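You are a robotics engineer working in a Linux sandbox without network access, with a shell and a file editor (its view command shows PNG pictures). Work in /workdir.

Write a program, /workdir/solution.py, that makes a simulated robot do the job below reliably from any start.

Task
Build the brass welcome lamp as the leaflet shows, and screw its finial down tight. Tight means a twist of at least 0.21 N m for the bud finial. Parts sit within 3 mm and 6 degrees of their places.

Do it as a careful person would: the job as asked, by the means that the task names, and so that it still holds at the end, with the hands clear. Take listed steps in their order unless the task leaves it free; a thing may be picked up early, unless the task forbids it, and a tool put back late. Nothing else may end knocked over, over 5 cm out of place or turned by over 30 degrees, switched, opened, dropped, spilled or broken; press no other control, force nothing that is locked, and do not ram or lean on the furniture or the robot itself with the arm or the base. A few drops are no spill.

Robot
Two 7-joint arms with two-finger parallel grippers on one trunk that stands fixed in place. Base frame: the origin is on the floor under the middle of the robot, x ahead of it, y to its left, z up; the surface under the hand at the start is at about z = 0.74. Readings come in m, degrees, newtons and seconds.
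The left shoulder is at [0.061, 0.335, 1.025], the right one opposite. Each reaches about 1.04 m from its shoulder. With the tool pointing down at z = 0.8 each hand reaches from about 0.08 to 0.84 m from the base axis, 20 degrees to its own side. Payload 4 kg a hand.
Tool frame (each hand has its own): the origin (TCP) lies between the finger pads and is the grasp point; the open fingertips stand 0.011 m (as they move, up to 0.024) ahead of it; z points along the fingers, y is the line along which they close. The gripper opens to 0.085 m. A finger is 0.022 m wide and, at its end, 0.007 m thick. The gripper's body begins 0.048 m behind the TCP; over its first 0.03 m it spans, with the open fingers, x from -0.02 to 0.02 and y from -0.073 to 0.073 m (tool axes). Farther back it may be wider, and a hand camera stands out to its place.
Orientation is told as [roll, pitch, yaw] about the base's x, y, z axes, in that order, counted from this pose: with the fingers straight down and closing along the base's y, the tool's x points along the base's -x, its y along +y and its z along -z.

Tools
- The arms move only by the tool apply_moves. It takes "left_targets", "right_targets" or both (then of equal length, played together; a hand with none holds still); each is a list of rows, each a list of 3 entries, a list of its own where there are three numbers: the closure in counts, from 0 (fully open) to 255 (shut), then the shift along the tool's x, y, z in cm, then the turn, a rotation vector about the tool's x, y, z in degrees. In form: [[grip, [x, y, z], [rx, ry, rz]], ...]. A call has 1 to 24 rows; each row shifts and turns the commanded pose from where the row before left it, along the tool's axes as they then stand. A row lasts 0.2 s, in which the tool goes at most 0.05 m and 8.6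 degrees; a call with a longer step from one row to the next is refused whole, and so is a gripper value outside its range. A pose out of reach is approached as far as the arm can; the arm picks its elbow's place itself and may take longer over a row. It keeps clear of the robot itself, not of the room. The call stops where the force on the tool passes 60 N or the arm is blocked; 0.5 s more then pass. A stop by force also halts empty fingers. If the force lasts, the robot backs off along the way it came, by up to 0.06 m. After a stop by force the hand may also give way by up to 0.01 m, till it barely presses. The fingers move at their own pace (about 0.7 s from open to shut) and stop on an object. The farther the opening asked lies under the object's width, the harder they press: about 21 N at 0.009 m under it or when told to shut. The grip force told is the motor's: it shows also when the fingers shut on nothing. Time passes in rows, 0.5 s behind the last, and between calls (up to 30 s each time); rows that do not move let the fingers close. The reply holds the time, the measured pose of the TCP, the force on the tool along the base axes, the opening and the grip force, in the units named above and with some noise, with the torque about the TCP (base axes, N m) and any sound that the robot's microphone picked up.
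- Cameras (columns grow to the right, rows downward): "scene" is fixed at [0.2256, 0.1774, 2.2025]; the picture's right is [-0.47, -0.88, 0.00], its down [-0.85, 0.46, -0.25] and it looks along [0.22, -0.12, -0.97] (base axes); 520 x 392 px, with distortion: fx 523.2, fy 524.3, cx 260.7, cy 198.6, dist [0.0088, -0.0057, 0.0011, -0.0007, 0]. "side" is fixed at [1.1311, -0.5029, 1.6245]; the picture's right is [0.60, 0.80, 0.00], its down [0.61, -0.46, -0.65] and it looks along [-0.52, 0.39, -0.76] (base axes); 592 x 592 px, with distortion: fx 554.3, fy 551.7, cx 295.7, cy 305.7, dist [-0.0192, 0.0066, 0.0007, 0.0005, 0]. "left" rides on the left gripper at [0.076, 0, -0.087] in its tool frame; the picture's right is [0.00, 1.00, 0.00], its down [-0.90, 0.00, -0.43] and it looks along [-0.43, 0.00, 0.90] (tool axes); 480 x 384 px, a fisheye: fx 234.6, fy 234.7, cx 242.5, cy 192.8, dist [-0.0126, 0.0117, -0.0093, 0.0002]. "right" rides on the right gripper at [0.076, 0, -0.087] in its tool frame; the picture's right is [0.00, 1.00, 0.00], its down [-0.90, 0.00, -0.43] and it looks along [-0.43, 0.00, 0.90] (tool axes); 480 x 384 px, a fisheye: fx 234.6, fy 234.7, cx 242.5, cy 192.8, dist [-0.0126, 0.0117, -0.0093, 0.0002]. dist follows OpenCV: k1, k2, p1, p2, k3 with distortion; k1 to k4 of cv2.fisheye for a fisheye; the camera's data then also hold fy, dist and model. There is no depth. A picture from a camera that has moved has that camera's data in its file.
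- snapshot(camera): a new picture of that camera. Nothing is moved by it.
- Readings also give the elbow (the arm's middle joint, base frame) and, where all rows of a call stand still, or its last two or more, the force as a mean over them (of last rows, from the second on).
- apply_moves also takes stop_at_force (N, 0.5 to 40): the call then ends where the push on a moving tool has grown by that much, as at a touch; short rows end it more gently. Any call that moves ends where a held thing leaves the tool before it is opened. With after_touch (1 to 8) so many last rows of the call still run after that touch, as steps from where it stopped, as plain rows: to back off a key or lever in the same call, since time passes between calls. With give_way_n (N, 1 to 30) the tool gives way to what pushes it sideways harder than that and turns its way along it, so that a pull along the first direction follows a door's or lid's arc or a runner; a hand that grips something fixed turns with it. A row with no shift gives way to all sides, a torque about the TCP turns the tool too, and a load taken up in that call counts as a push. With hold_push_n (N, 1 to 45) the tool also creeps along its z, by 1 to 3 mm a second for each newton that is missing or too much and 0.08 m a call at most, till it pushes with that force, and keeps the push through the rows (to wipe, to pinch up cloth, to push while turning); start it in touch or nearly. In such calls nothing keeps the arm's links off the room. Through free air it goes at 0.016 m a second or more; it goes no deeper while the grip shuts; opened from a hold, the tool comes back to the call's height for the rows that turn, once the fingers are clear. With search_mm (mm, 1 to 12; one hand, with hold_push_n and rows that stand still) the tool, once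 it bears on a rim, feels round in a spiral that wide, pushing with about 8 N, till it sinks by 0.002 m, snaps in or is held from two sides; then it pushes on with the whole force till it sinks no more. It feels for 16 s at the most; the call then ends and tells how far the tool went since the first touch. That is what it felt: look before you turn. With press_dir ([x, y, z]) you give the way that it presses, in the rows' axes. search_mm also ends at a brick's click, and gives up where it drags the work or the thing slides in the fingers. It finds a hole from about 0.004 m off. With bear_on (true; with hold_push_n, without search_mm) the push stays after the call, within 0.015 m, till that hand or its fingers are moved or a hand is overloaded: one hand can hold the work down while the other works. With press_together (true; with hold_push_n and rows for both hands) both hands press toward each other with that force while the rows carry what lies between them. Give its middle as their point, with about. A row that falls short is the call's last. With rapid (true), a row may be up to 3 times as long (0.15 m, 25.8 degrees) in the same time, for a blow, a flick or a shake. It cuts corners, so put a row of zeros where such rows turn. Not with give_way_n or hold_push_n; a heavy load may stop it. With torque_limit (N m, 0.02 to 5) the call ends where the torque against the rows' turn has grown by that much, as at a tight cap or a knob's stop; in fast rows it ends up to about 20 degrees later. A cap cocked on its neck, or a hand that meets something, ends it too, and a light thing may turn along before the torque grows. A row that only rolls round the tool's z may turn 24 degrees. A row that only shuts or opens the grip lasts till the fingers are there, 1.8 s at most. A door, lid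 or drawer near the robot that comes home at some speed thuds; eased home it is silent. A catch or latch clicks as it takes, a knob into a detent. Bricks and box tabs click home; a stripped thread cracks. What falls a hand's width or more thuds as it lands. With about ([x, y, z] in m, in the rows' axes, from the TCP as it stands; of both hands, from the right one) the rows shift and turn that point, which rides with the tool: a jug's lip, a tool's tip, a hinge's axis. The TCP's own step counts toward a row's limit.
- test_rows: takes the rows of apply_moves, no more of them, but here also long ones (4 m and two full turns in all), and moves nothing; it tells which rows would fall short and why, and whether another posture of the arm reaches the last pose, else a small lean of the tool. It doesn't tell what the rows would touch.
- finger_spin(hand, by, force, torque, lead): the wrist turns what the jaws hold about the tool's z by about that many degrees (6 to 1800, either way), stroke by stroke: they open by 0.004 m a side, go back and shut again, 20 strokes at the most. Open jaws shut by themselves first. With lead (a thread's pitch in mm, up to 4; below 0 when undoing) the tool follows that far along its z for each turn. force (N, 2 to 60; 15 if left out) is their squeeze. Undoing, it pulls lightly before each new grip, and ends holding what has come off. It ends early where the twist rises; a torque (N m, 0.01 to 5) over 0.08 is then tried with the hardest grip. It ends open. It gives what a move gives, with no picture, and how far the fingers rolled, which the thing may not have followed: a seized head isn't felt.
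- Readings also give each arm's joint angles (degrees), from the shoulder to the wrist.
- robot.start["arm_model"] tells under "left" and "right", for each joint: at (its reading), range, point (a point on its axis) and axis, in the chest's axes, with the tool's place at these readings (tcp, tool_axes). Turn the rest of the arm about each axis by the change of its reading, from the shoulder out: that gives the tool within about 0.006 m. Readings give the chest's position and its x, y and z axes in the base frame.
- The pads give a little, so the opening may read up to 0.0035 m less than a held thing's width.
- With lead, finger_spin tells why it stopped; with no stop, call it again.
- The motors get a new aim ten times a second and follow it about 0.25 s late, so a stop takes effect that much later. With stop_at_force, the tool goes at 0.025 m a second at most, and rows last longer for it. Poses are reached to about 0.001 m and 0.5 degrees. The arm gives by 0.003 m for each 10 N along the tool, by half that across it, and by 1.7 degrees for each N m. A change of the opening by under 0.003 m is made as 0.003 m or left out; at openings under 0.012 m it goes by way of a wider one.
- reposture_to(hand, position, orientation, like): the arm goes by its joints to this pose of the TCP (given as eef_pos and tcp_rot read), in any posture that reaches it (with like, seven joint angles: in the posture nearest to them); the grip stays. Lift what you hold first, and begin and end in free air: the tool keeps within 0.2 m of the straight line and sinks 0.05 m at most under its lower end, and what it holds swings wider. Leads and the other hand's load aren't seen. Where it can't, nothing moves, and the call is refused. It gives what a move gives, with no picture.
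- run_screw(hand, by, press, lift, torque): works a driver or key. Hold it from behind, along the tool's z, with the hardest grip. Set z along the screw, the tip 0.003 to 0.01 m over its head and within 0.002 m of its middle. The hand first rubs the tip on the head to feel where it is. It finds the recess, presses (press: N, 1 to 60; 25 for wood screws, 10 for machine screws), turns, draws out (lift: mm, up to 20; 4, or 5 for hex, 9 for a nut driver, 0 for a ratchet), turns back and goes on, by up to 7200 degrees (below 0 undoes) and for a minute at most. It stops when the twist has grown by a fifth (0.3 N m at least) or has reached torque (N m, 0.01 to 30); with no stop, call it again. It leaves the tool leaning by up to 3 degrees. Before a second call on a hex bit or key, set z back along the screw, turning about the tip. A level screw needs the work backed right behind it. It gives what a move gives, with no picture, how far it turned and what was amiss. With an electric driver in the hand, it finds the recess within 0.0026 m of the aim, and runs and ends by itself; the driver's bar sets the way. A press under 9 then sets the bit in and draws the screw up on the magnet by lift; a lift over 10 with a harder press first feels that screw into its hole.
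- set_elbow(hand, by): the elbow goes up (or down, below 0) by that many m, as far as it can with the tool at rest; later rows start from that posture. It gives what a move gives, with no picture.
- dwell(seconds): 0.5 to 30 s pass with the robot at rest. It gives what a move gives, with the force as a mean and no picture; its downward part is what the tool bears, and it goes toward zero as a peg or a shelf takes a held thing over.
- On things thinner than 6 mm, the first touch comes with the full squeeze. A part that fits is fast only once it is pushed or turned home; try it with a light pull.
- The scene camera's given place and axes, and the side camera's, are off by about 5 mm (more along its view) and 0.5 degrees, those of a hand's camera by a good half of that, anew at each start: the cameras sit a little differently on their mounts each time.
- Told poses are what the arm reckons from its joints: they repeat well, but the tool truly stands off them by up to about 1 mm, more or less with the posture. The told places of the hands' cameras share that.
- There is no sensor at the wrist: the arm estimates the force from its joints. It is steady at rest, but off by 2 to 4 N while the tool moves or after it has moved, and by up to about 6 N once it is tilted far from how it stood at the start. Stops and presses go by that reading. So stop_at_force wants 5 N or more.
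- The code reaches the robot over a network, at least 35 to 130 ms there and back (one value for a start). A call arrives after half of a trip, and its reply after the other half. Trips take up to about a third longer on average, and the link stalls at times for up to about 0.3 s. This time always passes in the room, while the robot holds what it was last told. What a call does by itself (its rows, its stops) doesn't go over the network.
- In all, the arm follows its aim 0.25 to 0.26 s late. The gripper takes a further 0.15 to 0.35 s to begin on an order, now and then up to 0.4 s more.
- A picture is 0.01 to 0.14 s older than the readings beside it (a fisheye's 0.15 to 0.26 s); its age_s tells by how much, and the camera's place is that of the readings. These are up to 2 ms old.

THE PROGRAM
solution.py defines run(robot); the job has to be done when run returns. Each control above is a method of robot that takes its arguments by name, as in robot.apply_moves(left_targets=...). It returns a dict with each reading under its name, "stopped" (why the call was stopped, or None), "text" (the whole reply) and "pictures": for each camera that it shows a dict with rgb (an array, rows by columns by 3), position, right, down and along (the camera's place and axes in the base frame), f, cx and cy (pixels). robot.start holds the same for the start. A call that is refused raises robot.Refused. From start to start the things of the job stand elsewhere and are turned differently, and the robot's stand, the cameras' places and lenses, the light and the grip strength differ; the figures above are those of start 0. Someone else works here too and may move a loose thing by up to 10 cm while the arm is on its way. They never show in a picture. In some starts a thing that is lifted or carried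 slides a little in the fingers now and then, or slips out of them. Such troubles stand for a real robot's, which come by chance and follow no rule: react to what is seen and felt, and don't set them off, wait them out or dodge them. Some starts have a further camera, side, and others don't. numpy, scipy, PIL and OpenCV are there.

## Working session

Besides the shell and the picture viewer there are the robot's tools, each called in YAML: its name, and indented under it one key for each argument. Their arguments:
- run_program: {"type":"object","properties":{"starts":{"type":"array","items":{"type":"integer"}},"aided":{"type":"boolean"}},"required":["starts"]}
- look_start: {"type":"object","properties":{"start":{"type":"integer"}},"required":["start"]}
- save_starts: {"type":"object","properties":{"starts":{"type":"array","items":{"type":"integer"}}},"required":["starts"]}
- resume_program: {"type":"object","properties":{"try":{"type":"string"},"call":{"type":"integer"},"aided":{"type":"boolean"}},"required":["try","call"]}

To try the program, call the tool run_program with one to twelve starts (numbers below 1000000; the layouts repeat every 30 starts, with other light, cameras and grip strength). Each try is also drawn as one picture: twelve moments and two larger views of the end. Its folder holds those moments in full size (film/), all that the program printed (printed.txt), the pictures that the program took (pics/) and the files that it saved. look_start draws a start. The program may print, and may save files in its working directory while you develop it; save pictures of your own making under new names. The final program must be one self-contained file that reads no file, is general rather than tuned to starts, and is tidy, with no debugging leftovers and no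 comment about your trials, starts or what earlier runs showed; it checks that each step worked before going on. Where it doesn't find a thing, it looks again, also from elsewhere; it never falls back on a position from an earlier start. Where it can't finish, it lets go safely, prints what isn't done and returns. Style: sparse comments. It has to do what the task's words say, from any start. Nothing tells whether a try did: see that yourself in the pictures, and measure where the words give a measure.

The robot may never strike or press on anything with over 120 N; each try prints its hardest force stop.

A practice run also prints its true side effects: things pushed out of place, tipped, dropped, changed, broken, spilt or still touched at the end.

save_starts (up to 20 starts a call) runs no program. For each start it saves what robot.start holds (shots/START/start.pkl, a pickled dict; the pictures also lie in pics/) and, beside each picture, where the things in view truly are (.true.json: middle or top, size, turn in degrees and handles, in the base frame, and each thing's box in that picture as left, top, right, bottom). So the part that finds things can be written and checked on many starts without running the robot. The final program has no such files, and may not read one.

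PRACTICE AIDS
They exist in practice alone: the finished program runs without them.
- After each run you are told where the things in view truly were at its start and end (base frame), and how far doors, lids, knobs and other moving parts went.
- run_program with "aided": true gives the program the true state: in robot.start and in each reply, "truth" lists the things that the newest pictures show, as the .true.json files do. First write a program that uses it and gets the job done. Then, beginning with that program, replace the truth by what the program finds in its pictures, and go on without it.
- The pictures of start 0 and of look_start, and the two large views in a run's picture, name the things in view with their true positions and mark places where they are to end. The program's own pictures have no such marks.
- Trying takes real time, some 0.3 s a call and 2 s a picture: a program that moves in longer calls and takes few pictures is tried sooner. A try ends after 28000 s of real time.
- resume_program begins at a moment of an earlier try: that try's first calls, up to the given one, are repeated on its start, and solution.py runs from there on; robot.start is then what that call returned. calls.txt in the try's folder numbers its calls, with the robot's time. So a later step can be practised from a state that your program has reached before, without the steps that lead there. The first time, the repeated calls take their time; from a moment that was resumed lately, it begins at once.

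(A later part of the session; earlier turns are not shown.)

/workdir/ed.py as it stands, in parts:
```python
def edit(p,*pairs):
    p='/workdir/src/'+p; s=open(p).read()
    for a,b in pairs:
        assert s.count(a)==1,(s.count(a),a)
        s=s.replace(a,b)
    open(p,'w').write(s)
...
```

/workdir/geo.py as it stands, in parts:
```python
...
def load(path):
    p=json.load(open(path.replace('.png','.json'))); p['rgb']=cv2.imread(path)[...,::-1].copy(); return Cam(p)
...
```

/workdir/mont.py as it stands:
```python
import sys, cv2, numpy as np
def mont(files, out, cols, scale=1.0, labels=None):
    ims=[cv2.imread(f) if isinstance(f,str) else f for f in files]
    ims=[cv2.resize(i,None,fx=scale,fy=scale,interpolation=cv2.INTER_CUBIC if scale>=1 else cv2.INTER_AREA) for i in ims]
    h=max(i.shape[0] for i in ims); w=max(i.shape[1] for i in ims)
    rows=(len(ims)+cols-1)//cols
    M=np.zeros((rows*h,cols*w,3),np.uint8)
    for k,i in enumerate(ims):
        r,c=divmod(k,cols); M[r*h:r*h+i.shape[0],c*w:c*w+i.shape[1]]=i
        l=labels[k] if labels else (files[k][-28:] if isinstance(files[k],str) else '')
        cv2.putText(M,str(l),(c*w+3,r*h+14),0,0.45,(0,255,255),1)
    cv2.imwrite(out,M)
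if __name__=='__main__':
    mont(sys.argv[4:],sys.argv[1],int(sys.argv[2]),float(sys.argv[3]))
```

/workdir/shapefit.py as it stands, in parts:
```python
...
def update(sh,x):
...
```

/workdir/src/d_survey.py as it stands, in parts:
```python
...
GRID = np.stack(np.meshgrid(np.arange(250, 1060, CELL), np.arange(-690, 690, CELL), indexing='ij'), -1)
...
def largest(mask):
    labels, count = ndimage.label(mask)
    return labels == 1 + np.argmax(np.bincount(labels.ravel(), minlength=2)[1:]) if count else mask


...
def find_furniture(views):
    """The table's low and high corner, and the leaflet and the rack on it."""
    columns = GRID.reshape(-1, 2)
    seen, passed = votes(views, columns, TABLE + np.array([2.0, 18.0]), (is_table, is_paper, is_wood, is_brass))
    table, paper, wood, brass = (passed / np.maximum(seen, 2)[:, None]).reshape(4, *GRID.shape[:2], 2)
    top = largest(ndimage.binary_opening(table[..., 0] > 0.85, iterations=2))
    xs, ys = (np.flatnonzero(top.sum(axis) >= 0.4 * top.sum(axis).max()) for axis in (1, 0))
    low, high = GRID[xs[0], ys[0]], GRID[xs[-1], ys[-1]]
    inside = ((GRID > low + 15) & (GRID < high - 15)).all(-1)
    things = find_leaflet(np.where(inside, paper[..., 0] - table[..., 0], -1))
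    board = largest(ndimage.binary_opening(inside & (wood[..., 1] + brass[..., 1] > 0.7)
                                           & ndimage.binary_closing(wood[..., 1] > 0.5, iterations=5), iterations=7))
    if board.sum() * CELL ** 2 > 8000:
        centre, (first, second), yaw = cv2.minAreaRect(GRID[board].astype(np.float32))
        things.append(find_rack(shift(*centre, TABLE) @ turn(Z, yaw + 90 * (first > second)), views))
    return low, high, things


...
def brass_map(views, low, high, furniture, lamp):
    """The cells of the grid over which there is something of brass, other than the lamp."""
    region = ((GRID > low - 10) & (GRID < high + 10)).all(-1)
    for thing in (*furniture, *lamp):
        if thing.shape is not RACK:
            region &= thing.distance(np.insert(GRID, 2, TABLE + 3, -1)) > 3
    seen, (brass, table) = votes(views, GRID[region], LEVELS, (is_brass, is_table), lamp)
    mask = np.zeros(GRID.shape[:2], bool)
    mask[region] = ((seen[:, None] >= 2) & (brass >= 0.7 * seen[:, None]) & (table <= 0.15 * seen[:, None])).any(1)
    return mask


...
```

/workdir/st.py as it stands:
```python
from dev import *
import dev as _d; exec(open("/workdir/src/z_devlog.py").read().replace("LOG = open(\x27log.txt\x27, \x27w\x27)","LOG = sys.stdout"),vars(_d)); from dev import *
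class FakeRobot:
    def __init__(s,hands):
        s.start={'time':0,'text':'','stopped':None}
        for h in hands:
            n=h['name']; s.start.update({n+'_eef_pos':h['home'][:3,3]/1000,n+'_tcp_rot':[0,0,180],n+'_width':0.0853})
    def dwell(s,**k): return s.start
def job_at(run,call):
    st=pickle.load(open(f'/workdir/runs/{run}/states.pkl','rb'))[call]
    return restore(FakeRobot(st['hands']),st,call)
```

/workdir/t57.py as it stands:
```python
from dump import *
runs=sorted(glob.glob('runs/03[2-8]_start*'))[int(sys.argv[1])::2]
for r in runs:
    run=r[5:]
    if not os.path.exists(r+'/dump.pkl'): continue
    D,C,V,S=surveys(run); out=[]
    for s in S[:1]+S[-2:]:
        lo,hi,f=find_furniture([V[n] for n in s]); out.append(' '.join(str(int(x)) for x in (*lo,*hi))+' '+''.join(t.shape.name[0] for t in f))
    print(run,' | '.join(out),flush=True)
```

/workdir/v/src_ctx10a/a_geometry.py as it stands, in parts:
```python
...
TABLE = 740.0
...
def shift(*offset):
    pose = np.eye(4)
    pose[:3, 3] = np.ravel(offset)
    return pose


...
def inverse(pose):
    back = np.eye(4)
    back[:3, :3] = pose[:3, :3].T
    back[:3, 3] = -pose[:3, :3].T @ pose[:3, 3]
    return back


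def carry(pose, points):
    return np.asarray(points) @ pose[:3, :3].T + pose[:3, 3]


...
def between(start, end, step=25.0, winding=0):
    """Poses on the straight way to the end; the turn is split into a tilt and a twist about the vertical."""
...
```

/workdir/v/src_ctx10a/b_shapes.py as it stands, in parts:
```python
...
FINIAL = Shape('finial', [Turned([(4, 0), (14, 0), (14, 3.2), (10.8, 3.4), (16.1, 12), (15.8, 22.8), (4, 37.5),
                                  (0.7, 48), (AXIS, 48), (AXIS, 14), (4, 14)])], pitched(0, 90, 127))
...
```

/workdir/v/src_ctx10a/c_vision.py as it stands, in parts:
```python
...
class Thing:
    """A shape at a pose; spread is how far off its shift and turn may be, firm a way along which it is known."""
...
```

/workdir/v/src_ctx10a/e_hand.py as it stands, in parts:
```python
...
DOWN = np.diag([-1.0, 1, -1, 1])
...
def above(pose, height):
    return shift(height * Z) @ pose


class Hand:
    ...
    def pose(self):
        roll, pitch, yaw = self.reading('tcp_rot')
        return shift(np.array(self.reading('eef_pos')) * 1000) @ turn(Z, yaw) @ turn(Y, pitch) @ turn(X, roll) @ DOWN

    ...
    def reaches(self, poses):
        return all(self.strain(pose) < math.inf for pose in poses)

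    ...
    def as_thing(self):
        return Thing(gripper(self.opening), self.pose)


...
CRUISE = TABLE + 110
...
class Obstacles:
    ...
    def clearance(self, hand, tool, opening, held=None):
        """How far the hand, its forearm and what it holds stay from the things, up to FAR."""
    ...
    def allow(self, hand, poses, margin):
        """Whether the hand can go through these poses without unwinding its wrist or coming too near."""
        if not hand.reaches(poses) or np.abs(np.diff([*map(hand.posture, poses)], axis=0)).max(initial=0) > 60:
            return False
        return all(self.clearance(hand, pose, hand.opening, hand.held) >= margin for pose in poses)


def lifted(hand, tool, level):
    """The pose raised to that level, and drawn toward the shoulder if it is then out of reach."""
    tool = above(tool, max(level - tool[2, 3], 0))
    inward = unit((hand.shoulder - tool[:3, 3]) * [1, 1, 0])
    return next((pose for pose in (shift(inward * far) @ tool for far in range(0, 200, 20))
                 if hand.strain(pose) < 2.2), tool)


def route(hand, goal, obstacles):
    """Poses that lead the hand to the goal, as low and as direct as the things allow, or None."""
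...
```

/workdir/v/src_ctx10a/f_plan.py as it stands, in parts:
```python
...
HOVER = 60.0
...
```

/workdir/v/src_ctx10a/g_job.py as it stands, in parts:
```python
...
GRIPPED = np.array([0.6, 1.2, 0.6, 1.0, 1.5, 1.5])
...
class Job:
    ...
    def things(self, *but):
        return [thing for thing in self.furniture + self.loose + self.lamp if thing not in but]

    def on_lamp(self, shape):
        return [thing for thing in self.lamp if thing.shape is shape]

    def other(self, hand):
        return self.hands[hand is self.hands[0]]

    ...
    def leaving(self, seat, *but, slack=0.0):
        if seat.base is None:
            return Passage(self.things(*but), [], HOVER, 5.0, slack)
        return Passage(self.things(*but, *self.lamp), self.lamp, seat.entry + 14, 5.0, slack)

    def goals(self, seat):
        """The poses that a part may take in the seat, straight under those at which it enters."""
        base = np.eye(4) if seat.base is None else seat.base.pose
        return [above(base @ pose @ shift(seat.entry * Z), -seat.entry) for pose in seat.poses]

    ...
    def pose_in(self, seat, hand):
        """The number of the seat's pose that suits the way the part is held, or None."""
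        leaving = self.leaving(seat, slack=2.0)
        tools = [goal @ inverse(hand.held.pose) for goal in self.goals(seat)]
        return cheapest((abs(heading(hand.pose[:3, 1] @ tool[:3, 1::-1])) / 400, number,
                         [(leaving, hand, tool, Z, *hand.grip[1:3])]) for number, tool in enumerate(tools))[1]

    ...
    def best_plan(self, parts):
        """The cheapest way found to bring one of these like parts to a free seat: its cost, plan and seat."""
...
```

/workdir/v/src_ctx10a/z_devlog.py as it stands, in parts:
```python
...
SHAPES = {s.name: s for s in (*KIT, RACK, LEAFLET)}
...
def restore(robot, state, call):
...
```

```bash
cd /workdir && python3 - <<'E'
from ed import *
edit('d_survey.py',("""    top = largest(ndimage.binary_opening(table[..., 0] > 0.85, iterations=2))
    xs, ys = (np.flatnonzero(top.sum(axis) >= 0.4 * top.sum(axis).max()) for axis in (1, 0))
""","""    top = largest(ndimage.binary_opening(table[..., 0] > 0.5, iterations=2))
    top &= ndimage.binary_opening(table[..., 0] > 0.85, iterations=3)
    xs, ys = (np.flatnonzero(top.sum(axis) >= 0.4 * top.sum(axis).max()) for axis in (1, 0))
"""))
E
(python3 t57.py 0 > v/o0.txt & python3 t57.py 1 > v/o1.txt; wait); sort v/o0.txt v/o1.txt
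```

```text
032_start42 334 -465 1021 687 lr | 334 -465 1021 687 lr | 334 -465 1021 687 lr
032_start45 334 -567 1027 630 lr | 334 -567 1027 630 lr | 334 -567 1027 630 lr
032_start47 385 -570 1051 627 lr | 385 -570 1051 627 lr | 385 -570 1057 627 lr
032_start49 385 -570 1051 630 lr | 385 -570 1051 627 lr | 385 -567 1045 630 lr
033_start43 382 -669 1057 531 lr | 382 -669 1057 531 lr | 382 -669 1057 531 lr
033_start44 433 -570 1051 630 lr | 433 -570 1051 630 lr | 433 -570 1042 630 lr
033_start46 334 -666 1021 528 lr | 334 -666 1021 528 lr | 334 -666 1021 528 lr
033_start48 334 -519 1030 681 lr | 334 -519 1030 681 lr | 334 -519 1030 681 lr
033_start50 283 -570 976 627 lr | 283 -570 976 627 lr | 283 -570 976 627 lr
033_start51 334 -522 1030 681 lr | 334 -519 1030 681 lr | 334 -522 1027 681 lr
034_start52 385 -519 1054 678 lr | 385 -519 1054 678 lr | 385 -519 1054 678 lr
034_start53 334 -519 1021 681 lr | 334 -519 1021 681 lr | 334 -519 1021 681 lr
034_start54 283 -618 976 579 lr | 283 -618 976 579 lr | 283 -618 976 579 lr
034_start55 331 -519 1030 681 lr | 331 -519 1030 681 lr | 331 -522 1030 681 lr
034_start56 433 -615 1054 579 lr | 433 -615 1054 579 lr | 433 -615 1054 579 lr
034_start57 385 -567 1057 630 lr | 385 -567 1057 630 lr | 385 -564 1051 630 lr
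035_start58 334 -519 1030 681 lr | 334 -519 1027 681 lr | 334 -519 1027 681 lr
035_start59 436 -567 1057 627 lr | 436 -567 1051 627 lr | 436 -567 1054 627 lr
035_start60 385 -618 1057 579 lr | 385 -618 1057 579 lr | 385 -618 1057 579 lr
035_start61 334 -669 1024 528 lr | 334 -669 1024 528 lr | 334 -669 1024 528 lr
035_start62 334 -618 1027 579 lr | 334 -618 1027 579 lr | 334 -618 1027 579 lr
035_start63 334 -570 1030 630 lr | 334 -570 1030 630 lr | 334 -570 1030 630 lr
036_start2 334 -621 1027 579 lr | 334 -621 1027 579 lr | 334 -621 1027 579 lr
036_start5 283 -618 976 579 lr | 283 -618 976 579 lr | 283 -618 976 579 lr
037_start2 334 -621 1027 579 lr | 334 -621 1027 579 lr | 334 -621 1027 579 lr
037_start5 283 -618 976 579 lr | 283 -618 976 579 lr | 283 -618 973 579 lr
038_start100 385 -669 1057 531 lr | 385 -669 1057 531 lr | 385 -669 1048 531 lr
038_start101 385 -567 1045 630 lr | 385 -567 1048 630 lr | 385 -567 1045 630 lr
038_start102 334 -471 1030 687 lr | 334 -471 1027 687 lr | 334 -471 1027 687 lr
038_start103 382 -672 1054 528 lr | 382 -672 1048 528 lr | 382 -672 1054 531 lr
038_start104 433 -570 1057 630 lr | 433 -570 1057 630 lr | 433 -570 1054 630 lr
038_start105 334 -570 1027 627 lr | 334 -570 1027 627 lr | 334 -570 1027 627 lr
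```

```bash
cd /workdir && python3 - <<'E'
from ed import *
edit('d_survey.py',("(GRID > low - 10) & (GRID < high + 10)","(GRID > low - 14) & (GRID < high + 14)"))
E
grep -n -A14 'DRAG' runs/038_start104/log.txt | head -36 | cut -c1-220; grep -n 'STEP arm' runs/038_start104/log.txt | tail -12 | head -3; cat t47.py | head -30
```

```text
1133:DRAG arm [ 850.2 -254.1  747.9] right [-48.3 -12.9   0. ] 20
1134- .1039 r appl 1  t1580 [ 599.6 -529.6 1044.3] F [0.8 0.6 0.5] w0.0 M [-0.03, 0.29, -0.11] q [-11  39 -22  52  13  91  62] [-20  38   0  52   0  90  70]  
1135- .1040 r appl 14  t1584 [ 841.6 -254.6  839.9] F [0.2 0.5 0.4] w0.0 M [0.01, 0.12, 0.1]   
1136- .1041 r appl 21 {'stop_at_force': 6} t1588 [ 841.  -254.5  779.8] F [-0.1  0.  -0.2] w0.0 M [-0.01, 0.14, -0.02]   
1137- .1042 r appl 15 {'stop_at_force': 6} t1591 [ 841.8 -255.5  777.9] F [-1.2 -0.3  0.1] w0.0 M [0.04, -0.19, -0.05]  row 11 (right hand): TOUCH 
1138- .1043 r appl 3  t1592 [ 840.8 -254.4  777.6] F [-2.  -0.1  2.9] w0.0 M [0.02, -0.03, 0.07]   
1139- .1044 r appl 13 {'stop_at_force': 25} t1595 [ 793.  -268.5  775.6] F [0.6 0.7 1.1] w0.0 M [-0.08, 0.24, 0.07]   
1140- .1045 r appl 5  t1597 [ 792.1 -268.2  835.3] F [-0.7 -1.3  0.7] w0.0 M [0.22, -0.03, -0.02]   
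1141-SETBACK the arm lies where neither hand can take it 
1142-STEP survey call 1045 cpu 375 clock 1769 MB 334
1143- .1046 r appl 18  t1601 [ 381.4 -480.9 1111.4] F [0.5 0.8 0.7] w0.0 M [0.03, 0.12, -0.01]   
1144- .1047 r repo 0  t1602 [ 380.3 -479.9 1109.9] F [1.  0.7 0.5] w0.0 M [0.05, 0.33, -0.19]   
1145- .1048 l appl 1  t1603 [ 379.8  480.  1110. ] F [ 0.6 -3.5 -0.4] w85.1 M [0.53, 0.12, 0.02]   
1146- .1049 l appl 14  t1606 [ 480.1  564.7 1045.3] F [-1.7 -2.7  2.1] w85.1 M [0.5, -0.3, -0.03]   
1147- .1050 l appl 1  t1607 [ 480.1  564.8 1045.5] F [-1.6 -2.8  2.3] w85.1 M [0.51, -0.29, -0.03]   
--
1203:DRAG arm [ 851.7 -253.2  747.9] right [-48.3 -12.9   0. ] 20
1204- .1102 r appl 1  t1697 [ 599.3 -565.  1044.9] F [ 0.7 -0.4 -0.5] w0.0 M [0.03, 0.23, -0.15] q [-15  41 -21  48  14  93  59] [-23  41   0  47   0  92  67]  
1205- .1103 r appl 15  t1700 [ 843.4 -254.   838.8] F [-0.8 -0.3  1.9] w0.0 M [0.07, 0.16, 0.0]   
1206- .1104 r appl 20 {'stop_at_force': 6} t1705 [ 843.6 -253.8  779.8] F [-1.4  0.8  1.5] w0.0 M [-0.07, 0.01, -0.08]   
1207- .1105 r appl 15 {'stop_at_force': 6} t1708 [ 843.7 -253.6  778. ] F [-0.8  1.1  1.8] w0.0 M [-0.13, 0.12, -0.08]  row 13 (right hand): TOUCH 
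1208- .1106 r appl 3  t1709 [ 843.9 -253.5  778. ] F [-2.3  0.9  4.6] w0.0 M [-0.11, 0.13, -0.09]   
1209- .1107 r appl 13 {'stop_at_force': 25} t1712 [ 794.9 -266.8  775.9] F [0.8 0.7 0.3] w0.0 M [-0.01, 0.23, -0.08]   
1210- .1108 r appl 5  t1714 [ 794.9 -266.9  835.9] F [ 0.   1.1 -0.8] w0.0 M [-0.24, 0.18, -0.08]   
1211-SETBACK the arm lies where neither hand can take it 
1212-STEP survey call 1108 cpu 404 clock 1886 MB 334
1213- .1109 r appl 18  t1718 [ 380.2 -480.1 1110.3] F [-1.   0.7 -0.3] w0.0 M [-0.13, -0.1, -0.08]   
1214- .1110 r repo 0  t1719 [ 379.7 -480.5 1110.1] F [-0.7  0.5 -0.2] w0.0 M [0.0, 0.1, -0.1]   
1215- .1111 l appl 1  t1720 [ 380.   480.3 1109.8] F [-0.7 -3.2 -1.5] w85.1 M [0.41, -0.04, 0.05]   
1216- .1112 l appl 14  t1723 [ 479.8  494.5 1044.2] F [-3.  -1.1 -0.1] w85.1 M [0.16, -0.22, -0.07]   
1217- .1113 l appl 1  t1724 [ 479.7  494.4 1044.4] F [-3.  -1.2  0. ] w85.1 M [0.18, -0.23, -0.06]   
--
1271:DRAG arm [ 852.8 -251.7  748. ] right [-48.3 -12.9   0. ] 20
1272- .1165 r appl 1  t1812 [ 600.8 -495.2 1045.6] F [ 0.2 -0.1  0.1] w0.0 M [0.13, 0.14, -0.26] q [ -8  37 -20  56  12  89  66] [-17  37   0  55   0  88  73]  
1273- .1166 r appl 14  t1815 [ 843.3 -252.2  838.7] F [-0.6 -0.1  0.8] w0.0 M [0.03, 0.09, -0.02]   
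1274- .1167 r appl 20 {'stop_at_force': 6} t1820 [ 843.5 -252.9  778.1] F [-0.2  0.3  0.9] w0.0 M [0.02, 0.26, -0.02]   
1265:STEP arm call 1164 cpu 431 clock 1978 MB 340
1267:STEP arm call 1164 cpu 431 clock 1978 MB 340
1269:STEP arm call 1164 cpu 432 clock 1978 MB 340
from t27 import *
job=job_at('035_start61',1432); p=[p for p in job.loose if p.shape is ARM][0]; p.pose=levelled(p); print(p.pose.round(2)); job.boldness=4.5
T=job.taking(p); out=[]
for c,plan,ps in ways_to_take(job.hands,p,all_grips(ARM),T):
    tool=ps[0][2]; g=plan.grip
    out.append((plan.hand.name,g.width,round(tilt_of(tool)),plan.way[2].round(1),'strain %.1f table %.1f things %.1f own %.1f'%(T.strain(plan.hand,tool,plan.way),min(table_clearance(tool,g.width),table_clearance(tool,g.opening)),T.things.clearance(plan.hand,tool,g.opening),T.own.clearance(plan.hand,tool,g.opening))))
for o in out:
    if float(o[4].split()[3])>-3: print(*o)
```

```bash
cd /workdir && grep -n -A75 'SET ASIDE oil cup' runs/038_start105/log.txt | cut -c1-200 | grep -v 'appl 1  ' | head -60; cat runs/038_start105/printed.txt | tail -5
```

```text
2217:SET ASIDE oil cup [ 705.1 -104.3  753.4] to [ 632.6 -276.8] right (38, 52.0, 1.2694214876033059) can_add tilt 180 85
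2218- .2121 r appl 24  t3308 [ 705.5 -112.7  826.2] F [ 3.3 -0.4 -3. ] w51.7 M [0.2, 0.29, 0.56] q [-17  72  48  56   0  58 -90] [   0   64    0   58   50   68 -114]  
2220- .2123 r appl 2  t3310 [ 724.4 -112.6  826.4] F [ 3.  -0.5 -2.4] w51.7 M [0.11, 0.27, 0.49] q [-15  74  47  50   0  62 -89] [   0   67    0   51   48   71 -110]  
2222- .2126 r appl 4  t3312 [ 686.3 -112.6  826.7] F [ 2.5 -0.6 -2.3] w51.7 M [0.28, 0.32, 0.42] q [-19  70  48  63   1  54 -90] [   0   61    0   64   51   66 -117]  
2224-fit 339 grasp oil cup score 0.74 at [ 704.3 -104.9  766.4] moved [-0.8 -0.7  0.   0.   0.  -0. ] doubt [0.26, 0.26, 0.4]
2225-fit 340 confirm oil cup score 0.74 at [ 704.3 -104.9  766.4] moved [-0.  0. -0.  0.  0. -0.] doubt [0.26, 0.26, 0.4]
2226- .2129 r appl 2  t3314 [ 704.3 -112.6  826.5] F [ 2.3  0.6 -1.6] w51.7 M [0.01, 0.2, 0.26] q [-17  72  47  57   0  58 -90] [   0   64    0   58   50   68 -114]  
2227- .2130 r appl 11 {'stop_at_force': 8} t3317 [ 703.9 -112.4  773.1] F [ 3.3 -0.2 -3.3] w51.7 M [0.17, 0.53, 0.66] q [-17  77  47  57   0  54 -92] [   0   68    0   58   51   65 -118]  
2228- .2131 r appl 4 {'stop_at_force': 6} t3318 [ 704.6 -113.4  766.9] F [ 2.9  2.1 -2. ] w51.7 M [-0.16, 0.4, 0.54] q [-17  78  47  56   0  55 -93] [   0   69    0   57   51   65 -118]  
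2230-fit 341 confirm oil cup score 0.68 at [ 704.3 -105.   766.4] moved [ 0.  -0.1  0.   0.   0.  -0. ] doubt [0.21, 0.2, 0.39]
2234- .2137 r appl 8  t3324 [ 704.  -112.   826.6] F [ 3.6  0.6 -4.1] w38.8 M [0.31, 0.31, 0.46] q [-17  72  47  57   1  57 -90] [   0   64    0   58   50   68 -114]  
2236-fit 342 check_hold oil cup score 0.58 at [ 6.1 -0.4  5.3] moved [-0.1 -0.3 -0.2  0.1  0.5  0.1] doubt [0.26, 0.33, 0.27]
2237-fit 343 check_hold oil cup score 0.80 at [ 8.  -0.1  2.6] moved [ 1.8 -0.  -2.9  0.   1.   0. ] doubt [0.84, 0.25, 1.09]
2238-SLID oil cup 0.58 0.80 [ 2.   0.3 -2.6 -0.1  0.5 -0.1]
2239-fit 344 check_hold oil cup score 0.81 at [ 7.9 -0.1  2.5] moved [-0.  0. -0.  0. -0.  0.] doubt [0.21, 0.24, 0.23]
2240- .2140 r appl 24  t3331 [ 646.3 -256.3  848.7] F [ 1.7  1.8 -3.6] w38.8 M [0.0, 0.29, 0.54]   
2241- .2141 r appl 5  t3333 [ 639.7 -276.2  824.7] F [ 3.3  1.5 -1.7] w38.8 M [-0.08, 0.5, 0.69]   
2243-fit 345 check_hold oil cup score 0.74 at [ 8.  -0.   2.6] moved [ 0.1  0.1  0.1 -0.  -0.1 -0. ] doubt [0.22, 0.25, 0.24]
2244-fit 346 check_hold oil cup score 0.74 at [ 8.  -0.   2.6] moved [ 0.1  0.   0.1 -0.1 -0.1 -0.1] doubt [0.69, 0.26, 0.87]
2245-fit 347 check_hold oil cup score 0.74 at [ 8.  -0.   2.6] moved [ 0.  -0.   0.  -0.  -0.1 -0. ] doubt [0.22, 0.25, 0.24]
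2247- .2145 r appl 12 {'stop_at_force': 8} t3338 [ 638.7 -275.2  769.6] F [ 2.3  0.7 -3.2] w38.8 M [0.31, 0.21, 0.5]   
2248- .2146 r appl 7 {'stop_at_force': 5} t3340 [ 638.8 -276.5  765.5] F [2.  1.6 1.4] w38.8 M [0.14, 0.36, 0.64]   
2250- .2148 r appl 5  t3343 [ 638.4 -274.4  823.6] F [ 3.4  0.5 -1.9] w51.7 M [0.15, 0.32, 0.54]   
2252-fit 348 put_down oil cup score 0.45 at [ 637.6 -287.5  756.8] moved [-1.4 -9.  -0.2  0.7  0.1 -0.6] doubt [0.32, 1.46, 0.59]
2253-STEP oil cup call 2150 cpu 551 clock 3444 MB 394
2254-ADD oil cup [ 637.8 -274.6  758.1] right [38.  52.   0.7] cost 1.10 way [0. 0. 1.]
2255- .2151 r appl 24  t3350 [ 519.2 -270.4  852.2] F [ 1.1  1.1 -0.6] w51.7 M [-0.12, 0.06, 0.32]   
2256- .2152 r appl 24  t3355 [ 618.1 -335.2  922.6] F [-2.6 -0.7 -1. ] w51.7 M [0.01, -0.16, 0.18]   
2257- .2153 r appl 24  t3360 [ 606.3 -311.7  844.4] F [-2.8 -0.1 -2.4] w51.7 M [-0.34, -0.36, 0.03] q [ 38  49 -14 104 -69  47  18] [ 29  48   0 104 -76  56  22]  
2258- .2154 r appl 23  t3365 [ 634.9 -255.9  831.4] F [-1.8 -0.3 -3.1] w51.7 M [-0.29, -0.12, 0.07]   
2260- .2156 r appl 2  t3367 [ 655.2 -256.5  830.9] F [-2.4  0.3 -1.6] w51.7 M [-0.24, -0.06, 0.21]   
2262- .2159 r appl 4  t3369 [ 615.3 -254.8  832.2] F [-1.3 -0.3 -1.8] w51.7 M [-0.18, -0.2, -0.02]   
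2264-fit 349 grasp oil cup score 0.68 at [ 638.6 -280.6  754.3] moved [ 1.   6.9 -2.5 13.1 -0.5  3.2] doubt [0.49, 0.69, 0.63]
2265-fit 350 confirm oil cup score 0.73 at [ 638.7 -279.9  753.3] moved [ 0.1  0.7 -1.   3.6  0.1  0.1] doubt [0.5, 0.68, 0.63]
2266- .2162 r appl 3  t3371 [ 633.7 -254.   836.2] F [-0.6  0.1 -1.5] w51.7 M [-0.04, -0.15, -0.06]   
2267- .2163 r appl 11 {'stop_at_force': 8} t3374 [ 633.9 -254.3  783.6] F [ 0.5 -1.4 -1.7] w51.7 M [0.05, 0.13, 0.11]   
2268- .2164 r appl 4 {'stop_at_force': 6} t3375 [ 634.2 -253.7  778.3] F [-0.4 -1.1 -2.3] w51.7 M [-0.14, 0.07, -0.07]   
2270-fit 351 confirm oil cup score 0.77 at [ 637.8 -280.   752.1] moved [-0.9 -0.1 -1.1  2.   0.9 -2. ] doubt [0.42, 0.53, 0.53]
2276- .2172 r appl 8  t3383 [ 633.9 -253.5  836.7] F [-0.3 -0.2 -1.4] w37.2 M [-0.05, -0.18, 0.04]   
2278-fit 352 check_hold oil cup score 0.70 at [-14.6  -0.1  31.1] moved [-0.2  0.4 -0.1  0.   0.3  0. ] doubt [0.26, 0.32, 0.27]
2279-fit 353 check_hold oil cup score 0.72 at [-14.1  -0.2  32.3] moved [0.3 0.4 1.1 0.1 3.1 0.1] doubt [0.65, 0.47, 1.32]
2280-fit 354 check_hold oil cup score 0.70 at [-14.6  -0.1  31.1] moved [-0.  0.  0. -0.  0. -0.] doubt [0.26, 0.32, 0.27]
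2281- .2175 r appl 12  t3386 [629.5 -41.  950.4] F [ 3.6  0.4 -2.6] w37.2 M [0.23, 0.44, 0.61] q [-18  56  54  74   1  51 -76] [   7   45    0   75   51   64 -107]  
2282- .2176 r appl 5  t3388 [673.8 -77.1 950.1] F [ 3.7  2.4 -3.4] w37.2 M [0.04, 0.47, 0.55] q [-18  60  52  62   0  60 -78] [   3   50    0   63   48   71 -104]  
2284- .2179 r appl 8  t3391 [584.4 -76.  950. ] F [ 2.8  0.  -3.8] w37.2 M [0.34, 0.42, 0.64] q [-25  52  56  85   3  47 -79] [   4   39    0   86   52   63 -114]  
2286- .2182 r appl 4  t3393 [627.9 -89.1 950.3] F [ 2.8  0.4 -4.2] w37.2 M [0.2, 0.34, 0.5] q [-23  56  54  75   2  53 -79] [   2   44    0   76   50   67 -110]  
2288-fit 355 aim large dish score 0.91 at [566.4  35.6 803.6] moved [ 0.1 -0.1 -0.  -0.  -0.   0.2] doubt [0.25, 0.34, 0.28]
2289-fit 356 aim arm score 0.81 at [586.1  16.5 865.7] moved [-0.7  0.7 -0.4  0.  -0.1 -0.1] doubt [0.34, 0.36, 0.67]
2290-fit 357 check_hold oil cup score 0.74 at [-14.7  -0.1  31. ] moved [-0.1  0.  -0.1 -0.1 -0.2 -0.1] doubt [0.2, 0.23, 0.25]
2291-fit 358 check_hold oil cup score 0.74 at [-14.9   0.2  30.9] moved [-0.4  0.3 -0.2 -0.5 -0.9 -0.5] doubt [0.42, 0.36, 0.92]
2292-fit 359 check_hold oil cup score 0.75 at [-14.8  -0.   30.9] moved [-0.1  0.  -0.1 -0.1 -0.3 -0.1] doubt [0.2, 0.23, 0.25]
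stuck
drops {'large dish': 2, 'ball sleeve': 1, 'hub': 1, 'arm': 1, 'small dish': 1, 'oil cup': 4}
```

```bash
cd /workdir && cat src/z_devlog.py; grep -n -B12 'DROP oil cup \[ 377' runs/038_start105/log.txt | cut -c1-170
```

```text
#DEVFILE
import pickle, time, sys, resource, traceback
LOG = open('log.txt', 'w')
VIEWS, FITS = {}, []
np.set_printoptions(precision=1, suppress=True, linewidth=200)
def note(*a):
    print(*a, file=LOG); LOG.flush()
CALLS = [0, 0]
MAX_SETBACKS = 10
Camera.size = np.array([480, 384])
def note_call(hand, control, arguments):
    CALLS[0] += 1
    r = hand.readings; rows = arguments.get(hand.name + '_targets', [])
    opts = {k: v for k, v in arguments.items() if k not in ('hand', 'camera', hand.name + '_targets', 'position', 'orientation', 'like')}
    q = np.array(hand.reading('joint angles')) * [-hand.side, 1, hand.side, 1, hand.side, 1, hand.side]; mine = hand.posture(hand.pose)
    extra = ' | '.join(l for l in r['text'].split('\n') if l.strip() and not l.startswith(('left', 'right', 'chest', 'time', 'truth', 'stopped in row')) and 'centre' not in l)[:700] if control not in ('snapshot',) else ''
    stopped = (r['stopped'] or '').replace('the force on the tool changed by as much as was asked', 'TOUCH').split('; the commanded')[0].replace('stopped in ', '')
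    dq = '' if mine is None or np.abs(q - mine).max() < 12 else 'q %s %s' % (q.round().astype(int), mine.round().astype(int))
    note(' .%d' % CALLS[0], hand.name[0], control[:4], len(rows), opts or '', 't%.0f' % r['time'], hand.pose[:3, 3], 'F', np.array(hand.reading('ft_force')), 'w%.1f' % hand.opening, 'M', np.array(hand.reading('moment')).round(2).tolist(), dq, stopped, extra)
def note_view(view):
    view.number = CALLS[0]
    VIEWS[view.number] = dict(rgb=cv2.imencode('.png', view.rgb)[1], camera=view.camera, tool=view.tool, opening=2 * view.fingers.lows[0, 1], held=view.held and (view.held.shape.name, view.held.pose))
def note_fit(tag, thing, views, others, score, before, keep=None):
    d = step_between(before, thing.pose, np.zeros(3))
    note('fit', len(FITS), tag, getattr(thing.shape, 'name', ''), 'score %.2f' % score, 'at', thing.pose[:3, 3], 'moved', d, 'doubt', getattr(thing, 'doubt', np.zeros(6))[:3].round(2).tolist())
    FITS.append(dict(tag=tag, shape=thing.shape.name, pose=thing.pose, before=before, spread=thing.spread, score=score, local=bool(np.allclose(views[0].tool, np.eye(4))), views=[v.number for v in views], others=[(o.shape.name, o.pose) for o in others if hasattr(o.shape, 'name')]))
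def note_save(job):
    V = {n: dict(v, camera=None, hand=[h.name for h in job.hands if h.camera is v['camera']][0]) for n, v in VIEWS.items()}
    pickle.dump(dict(views=V, fits=FITS, cameras={h.name: vars(h.camera) for h in job.hands}), open('dump.pkl', 'wb'))
    pickle.dump(STATES, open('states.pkl', 'wb'))
STATES = {}
SHAPES = {s.name: s for s in (*KIT, RACK, LEAFLET)}
def note_state(job, step):
    pack = lambda things: [(t.shape.name, t.pose, t.spread) for t in things]
    note('STEP', step, 'call', CALLS[0], 'cpu %.0f' % time.process_time(), 'clock %.0f' % (time.time() - T0), 'MB', resource.getrusage(0).ru_maxrss // 1024)
    if step == 'survey': note_save(job)
    STATES[CALLS[0]] = copy.deepcopy(dict(step=step, things={k: pack(getattr(job, k)) for k in ('furniture', 'loose', 'lamp', 'doubtful')},
        rest={k: v for k, v in vars(job).items() if k not in ('furniture', 'loose', 'lamp', 'robot', 'hands', 'doubtful', 'askew')},
        hands=[dict({k: v for k, v in vars(h).items() if k not in ('robot', 'camera', 'readings', 'held', 'grip')}, camera=vars(h.camera), held=h.held and pack([h.held])[0], grip=h.grip and tuple(h.grip)) for h in job.hands]))
T0 = time.time()
def restore(robot, state, call):
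    job = Job.__new__(Job); job.robot = robot; job.unsure, job.prepared, job.tight, job.boldness, job.tried = False, True, False, 0.0, state['rest'].get('failures', []); vars(job).update(state['rest']); job.askew, job.doubtful = [], [Thing(SHAPES[p[0]], *p[1:]) for p in [state.get('pending')] if p]; job.hands = []; CALLS[0] = call
    for k, things in state['things'].items(): setattr(job, k, [Thing(SHAPES[n], p, s) for n, p, s in things])
    for h in state['hands']:
        hand = Hand.__new__(Hand); vars(hand).update(h); hand.robot, hand.readings = robot, robot.start
        hand.held = h['held'] and Thing(SHAPES[h['held'][0]], *h['held'][1:]); hand.grip = h.get('grip') and Grip(*h['grip']); hand.way_out = h.get('way_out')
        hand.camera = Camera.__new__(Camera); vars(hand.camera).update(h['camera']); job.hands.append(hand)
    readings = robot.dwell(seconds=0.5); CALLS[0] += 1
    for hand in job.hands: hand.readings = readings
    return job
1680- .1563 l appl 11 {'stop_at_force': 8} t2451 [ 383.1 -347.6  783.9] F [ 2.3 -0.3  0.3] w52.4 M [-0.15, 0.36, -0.15]   
1681- .1564 l appl 4 {'stop_at_force': 6} t2452 [ 384.  -347.6  778.9] F [ 1.4 -0.6  0.2] w52.4 M [-0.09, 0.2, -0.07]   
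1682- .1565 l appl 1  t2453 [ 384.  -347.4  778.4] F [ 0.9 -0.5  0.1] w52.4 M [-0.11, 0.12, -0.04]   
1683-fit 284 confirm oil cup score 0.71 at [ 388.7 -351.4  740. ] moved [0.7 0.3 0.1 0.  0.  0. ] doubt [0.2, 0.18, 0.37]
1684- .1567 l appl 1  t2454 [ 384.4 -346.8  777.3] F [ 0.4 -0.9  0.2] w52.4 M [0.0, 0.02, 0.04]   
1685- .1568 l appl 1  t2455 [ 384.3 -346.9  777.4] F [ 0.2 -0.9  0.4] w38.8 M [0.01, 0.04, 0.04]   
1686- .1569 l appl 8  t2457 [ 384.5 -348.4  837.1] F [ 1.9 -0.1 -0.8] w38.8 M [0.1, 0.13, -0.24]   
1687- .1570 l appl 1  t2458 [ 384.5 -348.5  836.5] F [ 2.  -0.2 -0.6] w38.8 M [0.12, 0.13, -0.25]   
1688-fit 285 check_hold oil cup score 0.60 at [-7.1  0.1 37.2] moved [-0.1  0.  -0.1 -0.  -0.2 -0. ] doubt [0.28, 0.32, 0.26]
1689-fit 286 check_hold oil cup score 0.65 at [-6.   0.2 36.2] moved [ 0.9  0.1 -1.1 -0.2  0.7 -0.1] doubt [1.05, 0.46, 1.1]
1690-fit 287 check_hold oil cup score 0.60 at [-7.1  0.1 37.1] moved [-0.1  0.  -0.1 -0.  -0.2 -0. ] doubt [0.28, 0.32, 0.26]
1691- .1572 l appl 8  t2460 [ 373.1 -324.2 1018.9] F [ 1.6 -0.9 -0.1] w38.8 M [0.05, 0.19, -0.19]   
1692:DROP oil cup [ 377.3 -328.5  981.6] tilt 0
```

```bash
cd /workdir && cat src/a_geometry.py | sed -n 1,102p | grep -n -A22 'def between'; cat t27.py | head -40
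```

```text
92:def between(start, end, step=25.0, winding=0):
93-    """Poses on the straight way to the end; the turn is split into a tilt and a twist about the vertical."""
94-    axes, change = shift(-start[:3, 3]) @ start, end @ inverse(start)
95-    _, _, z, w = Rotation.from_matrix(change[:3, :3]).as_quat()
96-    twist = wrap(2 * math.degrees(math.atan2(z, w)))
97-    tilt = rotation_of(turn(Z, -twist) @ change)
98-    twist -= math.copysign(360, twist) * winding
99-    way = end[:3, 3] - start[:3, 3]
100-    count = math.ceil(max(length(way) / step, math.hypot(twist, length(tilt)) / min(8.0, step), 0.1))
101-    return [shift(start[:3, 3] + share * way) @ turn(Z, share * twist) @ turn(tilt, share) @ axes
102-            for share in np.arange(1, count + 1) / count]
from st import *
import dev
def trial(job,part):
    job.pick=lambda plan:(print('   pick tilt',round(tilt_of(plan.part.pose@plan.grip.pose)),plan.way,plan.grip[1:]),False)[1]
    for k in range(4):
        t0=time.time(); b=job.boldness
        try: job.unblock([part])
        except Setback as e: print(e); break
        print('   %.1fs'%(time.time()-t0))
        if job.boldness==b: break
    job.boldness=0
if __name__=='__main__':
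    job=job_at('028_start11',541); trial(job,[p for p in job.loose if p.shape is ARM][0])
    job=job_at('028_start8',1291); cup=job.loose[0]
    for at,tilt in (((535,-141,768),145),((650,-300,753),180),((650,-300,756),63)):
        cup.pose=shift(*at)@turn(Y,-tilt)@shift(-CUP.centre); print('cup',tilt); trial(job,cup)
    job.lamp=job.lamp[:1]
    for shape in (BELL,BALL,HUB,CAP,SPOOL):
        for rest in shape.rests[1:]:
            p=Thing(shape,shift(650,-300,TABLE)@turn(Z,40)@rest); job.loose=[p]; print(shape.name,round(tilt_of(rest@DOWN))); trial(job,p)
```

```bash
cd /workdir && cat > t58.py <<'E'
# collects the carries of natural runs: (job state, hand, start, goal)
from st import *
import dev
runs=[r[5:] for r in sorted(glob.glob('runs/03[2-4]_start*'))][int(sys.argv[1])::2]
def put(hand,pose,opening):
    R=Rotation.from_matrix((pose@inverse(DOWN))[:3,:3]).as_euler('xyz',degrees=True)
    hand.readings=dict(hand.readings); hand.readings.update({hand.name+'_eef_pos':pose[:3,3]/1000,hand.name+'_tcp_rot':R,hand.name+'_width':opening/1000})
out=[]
dev.note=lambda *a:None
for run in runs:
    S=pickle.load(open(f'runs/{run}/states.pkl','rb'))
    for call,st in S.items():
        if st['step']=='survey' or not st['rest'].get('prepared',True) and len(st['things']['lamp'])==1: continue
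        job=restore(FakeRobot(st['hands']),st,call)
        shape=SHAPES[st['step']]; parts=[p for p in job.loose if p.shape is shape]
        if not parts or (job.on_lamp(FINIAL) and not job.tight): continue
        cost,plan,seat=job.best_plan(parts)
        if plan is None: continue
        hand,part,grip,way=plan
        tool=part.pose@grip.pose; put(hand,shift(way*HOVER)@tool,grip.width); job.loose.remove(part)
        hand.grip,hand.held=grip,Thing(part.shape,inverse(grip.pose),GRIPPED)
        n=job.pose_in(seat,hand)
        if n is None: continue
        goal=above(job.goals(seat)[n]@inverse(hand.held.pose),job.leaving(seat).distance)
        out.append(dict(run=run,call=call,hand=hand.name,start=hand.pose,goal=goal,width=grip.width,held=(shape.name,hand.held.pose),things=[(t.shape.name,t.pose) for t in job.things()],table=job.table))
    print(run,len(out),flush=True)
pickle.dump(out,open(f'v/carries{sys.argv[1]}.pkl','wb'))
E
time (python3 t58.py 0 > v/o0.txt 2>&1 & python3 t58.py 1 > v/o1.txt 2>&1; wait); tail -n 3 v/o0.txt v/o1.txt
```

```text
==> v/o0.txt <==
034_start52 114
034_start54 134
034_start56 154

==> v/o1.txt <==
034_start53 108
034_start55 129
034_start57 149
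real	1m33.184s
user	2m46.187s
sys	0m0.350s
```

```bash
cd /workdir && cat > t59.py <<'E'
from st import *
import dev
def put(hand,pose,opening):
    R=Rotation.from_matrix((pose@inverse(DOWN))[:3,:3]).as_euler('xyz',degrees=True)
    hand.readings=dict(hand.readings); hand.readings.update({hand.name+'_eef_pos':pose[:3,3]/1000,hand.name+'_tcp_rot':R,hand.name+'_width':opening/1000})
C=[c for k in (0,1) for c in pickle.load(open(f'v/carries{k}.pkl','rb'))]
job=job_at('034_start53',list(pickle.load(open('runs/034_start53/states.pkl','rb')))[3])
def evaluate(route,label):
    R=[]; t0=time.time()
    for c in C:
        hand=job.hands[c['hand']=='right']; put(hand,c['start'],c['width']); put(job.other(hand),job.other(hand).home,85)
        hand.held=Thing(SHAPES[c['held'][0]],c['held'][1]); things=[Thing(SHAPES[n],p) for n,p in c['things']]
        poses=route(hand,c['goal'],Obstacles(things+[job.other(hand).as_thing()]))
        if poses is None: print('none',c['run'],c['call']); R.append((1,1,1,0,0)); continue
        P=np.array([carry(p,hand.held.centre) for p in poses]); lo,hi=c['table']
        edge=np.minimum(P[:,:2]-lo,hi-P[:,:2]).min(1); h=P[:,2]-TABLE
        risk=1/(1+(np.maximum(edge,0)/h/0.5)**4)
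        R.append((risk.mean(),risk.max(),h.mean(),len(P),edge.min()))
        hand.held=None
    R=np.array(R); print(label,'mean risk %.3f max %.3f height %.0f rows %.1f; edge<20: %d, time %.1f'%(*R[:,:4].mean(0),(R[:,4]<20).sum(),time.time()-t0))
    return R
if __name__=='__main__':
    R=evaluate(route,'now')
    for n in SHAPES:
        k=[c['held'][0]==n for c in C]
        if any(k): print(n,R[k].mean(0))
    for i in np.argsort(-R[:,0])[:25]: c=C[i]; print(c['run'],c['held'][0],c['hand'],c['start'][:3,3].round(),c['goal'][:3,3].round(),c['table'][0],R[i])
E
python3 t59.py
```

```text
now mean risk 0.243 max 0.501 height 215 rows 27.8; edge<20: 5, time 17.3
bell sleeve [  0.3   0.5 230.   20.4 126.8]
large dish [  0.1   0.3 243.4  20.9 187.9]
ball sleeve [  0.3   0.5 219.4  16.2 133.4]
hub [  0.2   0.4 227.7  24.7 145.9]
arm [  0.3   0.6 209.7  34.8 109.6]
hub cap [  0.4   0.8 210.6  26.1  70.7]
spool sleeve [  0.4   0.6 222.7  20.6 104.1]
small dish [  0.1   0.3 220.4  24.5 174.2]
finial [  0.4   0.6 222.7  19.4  96.6]
oil cup [  0.2   0.4 206.2  29.3 154.4]
034_start56 oil cup left [481. -79. 835.] [477. 112. 951.] [ 430. -615.] [  1.    1.  229.4 114.   -1.7]
034_start56 arm right [ 458. -310.  839.] [505.  67. 935.] [ 430. -615.] [  1.    1.  253.3  38.   34. ]
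032_start49 ball sleeve left [402.  44. 832.] [ 506.   89. 1022.] [ 382. -573.] [  0.9   1.  211.6  13.   24.7]
034_start56 finial left [483. 292. 834.] [ 533.   36. 1024.] [ 430. -615.] [  0.8   1.  227.8  19.   53.3]
034_start56 oil cup left [ 470. -226.  837.] [558. 123. 952.] [ 430. -615.] [  0.8   1.  285.5  33.   40.3]
033_start44 oil cup left [ 493. -289.  837.] [527. 159. 953.] [ 430. -570.] [  0.8   1.  250.6  31.   55.8]
032_start49 arm right [ 445. -507.  836.] [466.  84. 934.] [ 382. -573.] [  0.8   0.9 209.5  34.   67.2]
033_start51 arm left [346. -43. 838.] [469.  32. 934.] [ 331. -525.] [  0.8   1.  200.9  24.   20.2]
032_start49 finial left [ 435. -117.  834.] [ 512.   96. 1024.] [ 382. -567.] [  0.8   1.  226.2  18.   52.8]
033_start44 hub cap left [484. 291. 823.] [ 549.   67. 1013.] [ 430. -570.] [  0.8   1.  214.7  18.   53.3]
034_start56 arm right [ 549. -551.  839.] [490.  27. 935.] [ 430. -615.] [  0.7   1.  207.9  34.   43.8]
034_start52 arm left [416. -69. 838.] [495.  62. 935.] [ 376. -519.] [  0.7   1.  207.5  33.   49. ]
032_start49 bell sleeve left [454. 188. 846.] [ 515.  107. 1036.] [ 382. -573.] [  0.7   1.  226.2  15.   64.6]
032_start49 bell sleeve left [455. 189. 846.] [ 515.  106. 1036.] [ 382. -570.] [  0.7   1.  226.2  15.   65.6]
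033_start44 spool sleeve left [482. 518. 861.] [ 549.   65. 1051.] [ 430. -570.] [  0.7   0.8 206.9  23.   52.4]
033_start44 finial left [502. 259. 834.] [ 548.   67. 1024.] [ 430. -570.] [  0.7   0.9 224.4  17.   71.9]
033_start51 arm left [ 379. -169.  838.] [478.  73. 934.] [ 331. -525.] [  0.7   1.  197.5  21.   40.1]
034_start52 bell sleeve left [461. 284. 846.] [ 533.   93. 1036.] [ 382. -519.] [  0.7   0.9 237.8  19.   73.7]
034_start57 bell sleeve left [421. 259. 846.] [ 584.   25. 1036.] [ 382. -567.] [  0.7   1.  220.7  19.   30.9]
034_start52 arm left [ 442. -246.  838.] [530. 126. 935.] [ 376. -519.] [  0.6   1.  244.9  30.   60.6]
034_start57 oil cup left [407.  -2. 838.] [610.  99. 953.] [ 382. -567.] [  0.6   1.  237.5  23.   25.1]
032_start47 finial left [435. 178. 834.] [ 569.   37. 1024.] [ 382. -570.] [  0.6   1.  222.3  16.   53.5]
033_start44 oil cup right [ 707. -483.  838.] [465.  91. 955.] [ 430. -570.] [  0.6   1.  255.6  37.   35.2]
034_start52 bell sleeve left [458. 286. 846.] [ 533.   93. 1036.] [ 376. -519.] [  0.6   0.9 237.9  19.   76.4]
032_start42 arm right [ 378. -240.  838.] [512. 136. 935.] [ 331. -465.] [  0.6   1.  244.8  30.   57. ]
```

```bash
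cd /workdir && cat > t60.py <<'E'
from t59 import *
import t59
def route2(hand, goal, obstacles):
    start = hand.pose
    if not hand.reaches([goal]):
        return None
    def leg(first, last, margin):
        for winding in (0, 1) if margin > 8 else (0,):
            poses = between(first, last, 25.0 if hand.held else 35.0, winding)
            if obstacles.allow(hand, [first, *poses], margin):
                return poses
        return None
    margins = [min(obstacles.clearance(hand, pose, hand.opening, hand.held) - 1.5, 10) for pose in (start, goal)]
    lowest = max(min(start[2, 3], goal[2, 3]), CRUISE)
    for level in sorted({lowest, *(level for level in (930, 990, 1050, 1110) if level > lowest)}):
        stops, poses = [start, lifted(hand, start, level), lifted(hand, goal, level), goal], []
        for first, last, margin in zip(stops, stops[1:], (margins[0], 10, margins[1])):
            part = leg(first, last, margin)
            if part is None:
                break
            poses += part
        else:
            foot=lifted(hand,start,lowest); first=leg(start,foot,margins[0])
            for count in range(len(poses)-1,0,-2) if first else ():
                ramp=leg(foot,poses[count],10)
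                if ramp: return first+ramp+poses[count+1:]
            return poses
    return route(hand,goal,obstacles)
R0=evaluate(route,'now'); R1=evaluate(route2,'ramp')
print((R0[:,0]*R0[:,3]).mean(),(R1[:,0]*R1[:,3]).mean())
E
python3 t60.py
```

```text
now mean risk 0.243 max 0.501 height 215 rows 27.8; edge<20: 5, time 18.5
ramp mean risk 0.152 max 0.336 height 184 rows 24.1; edge<20: 5, time 27.5
7.104212968189862 4.313953069967945
```

```bash
cd /workdir && grep -h -E '^fit [0-9]+ aim (large dish|foot|lamp foot)' runs/0[23]*_start*/log.txt | python3 -c "
import sys,re,numpy as np
M=[]
for l in sys.stdin:
    m=re.search(r'score ([\d.]+).*moved \[([^\]]*)\]',l); v=[float(x) for x in m.group(2).split()]; M.append((np.hypot(*v[:2]),float(m.group(1))))
M=np.array(M); print(len(M),np.sort(M[:,0])[-12:],np.sort(M[:,1])[:12])"; for r in runs/02[4-9]_start* runs/03[2-4]_start*; do grep -H SETBACK $r/log.txt 2>/dev/null; done | sed 's/.*SETBACK//' | sort | uniq -c | sort -rn | head -30
```

```text
891 [2.37697286 2.37697286 2.40208243 2.46981781 2.51793566 2.61725047
 2.62488095 2.71661554 2.7202941  2.86006993 3.25576412 3.32415403] [0.26 0.29 0.29 0.3  0.32 0.33 0.34 0.38 0.38 0.38 0.39 0.4 ]
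     10  the arm lies where neither hand can take it
      7  the oil cup is not where it was expected 
      7  the fingers met something on the way to the arm
      6  the right hand lost what it held 
      6  the oil cup lies where neither hand can take it
      6  the left hand lost what it held 
      6  the large dish lies where neither hand can take it 
      4  the finial has moved 
      4  not all parts were seen 
      4  not all parts were seen
      3  the oil cup has moved 
      2  the right hand lost what it held
      2  the oil cup is not where it was expected
      2  the bell sleeve is not where it was expected 
      2  the arm lies where neither hand can take it 
      2  no ball sleeve is in sight
      1  the spool sleeve has moved 
      1  the small dish has moved
      1  the left hand lost what it held
      1  the large dish is not where it was expected 
      1  the large dish has moved
      1  the fingers did not shut on the finial 
      1  the arm cannot be set down as it is held 
```

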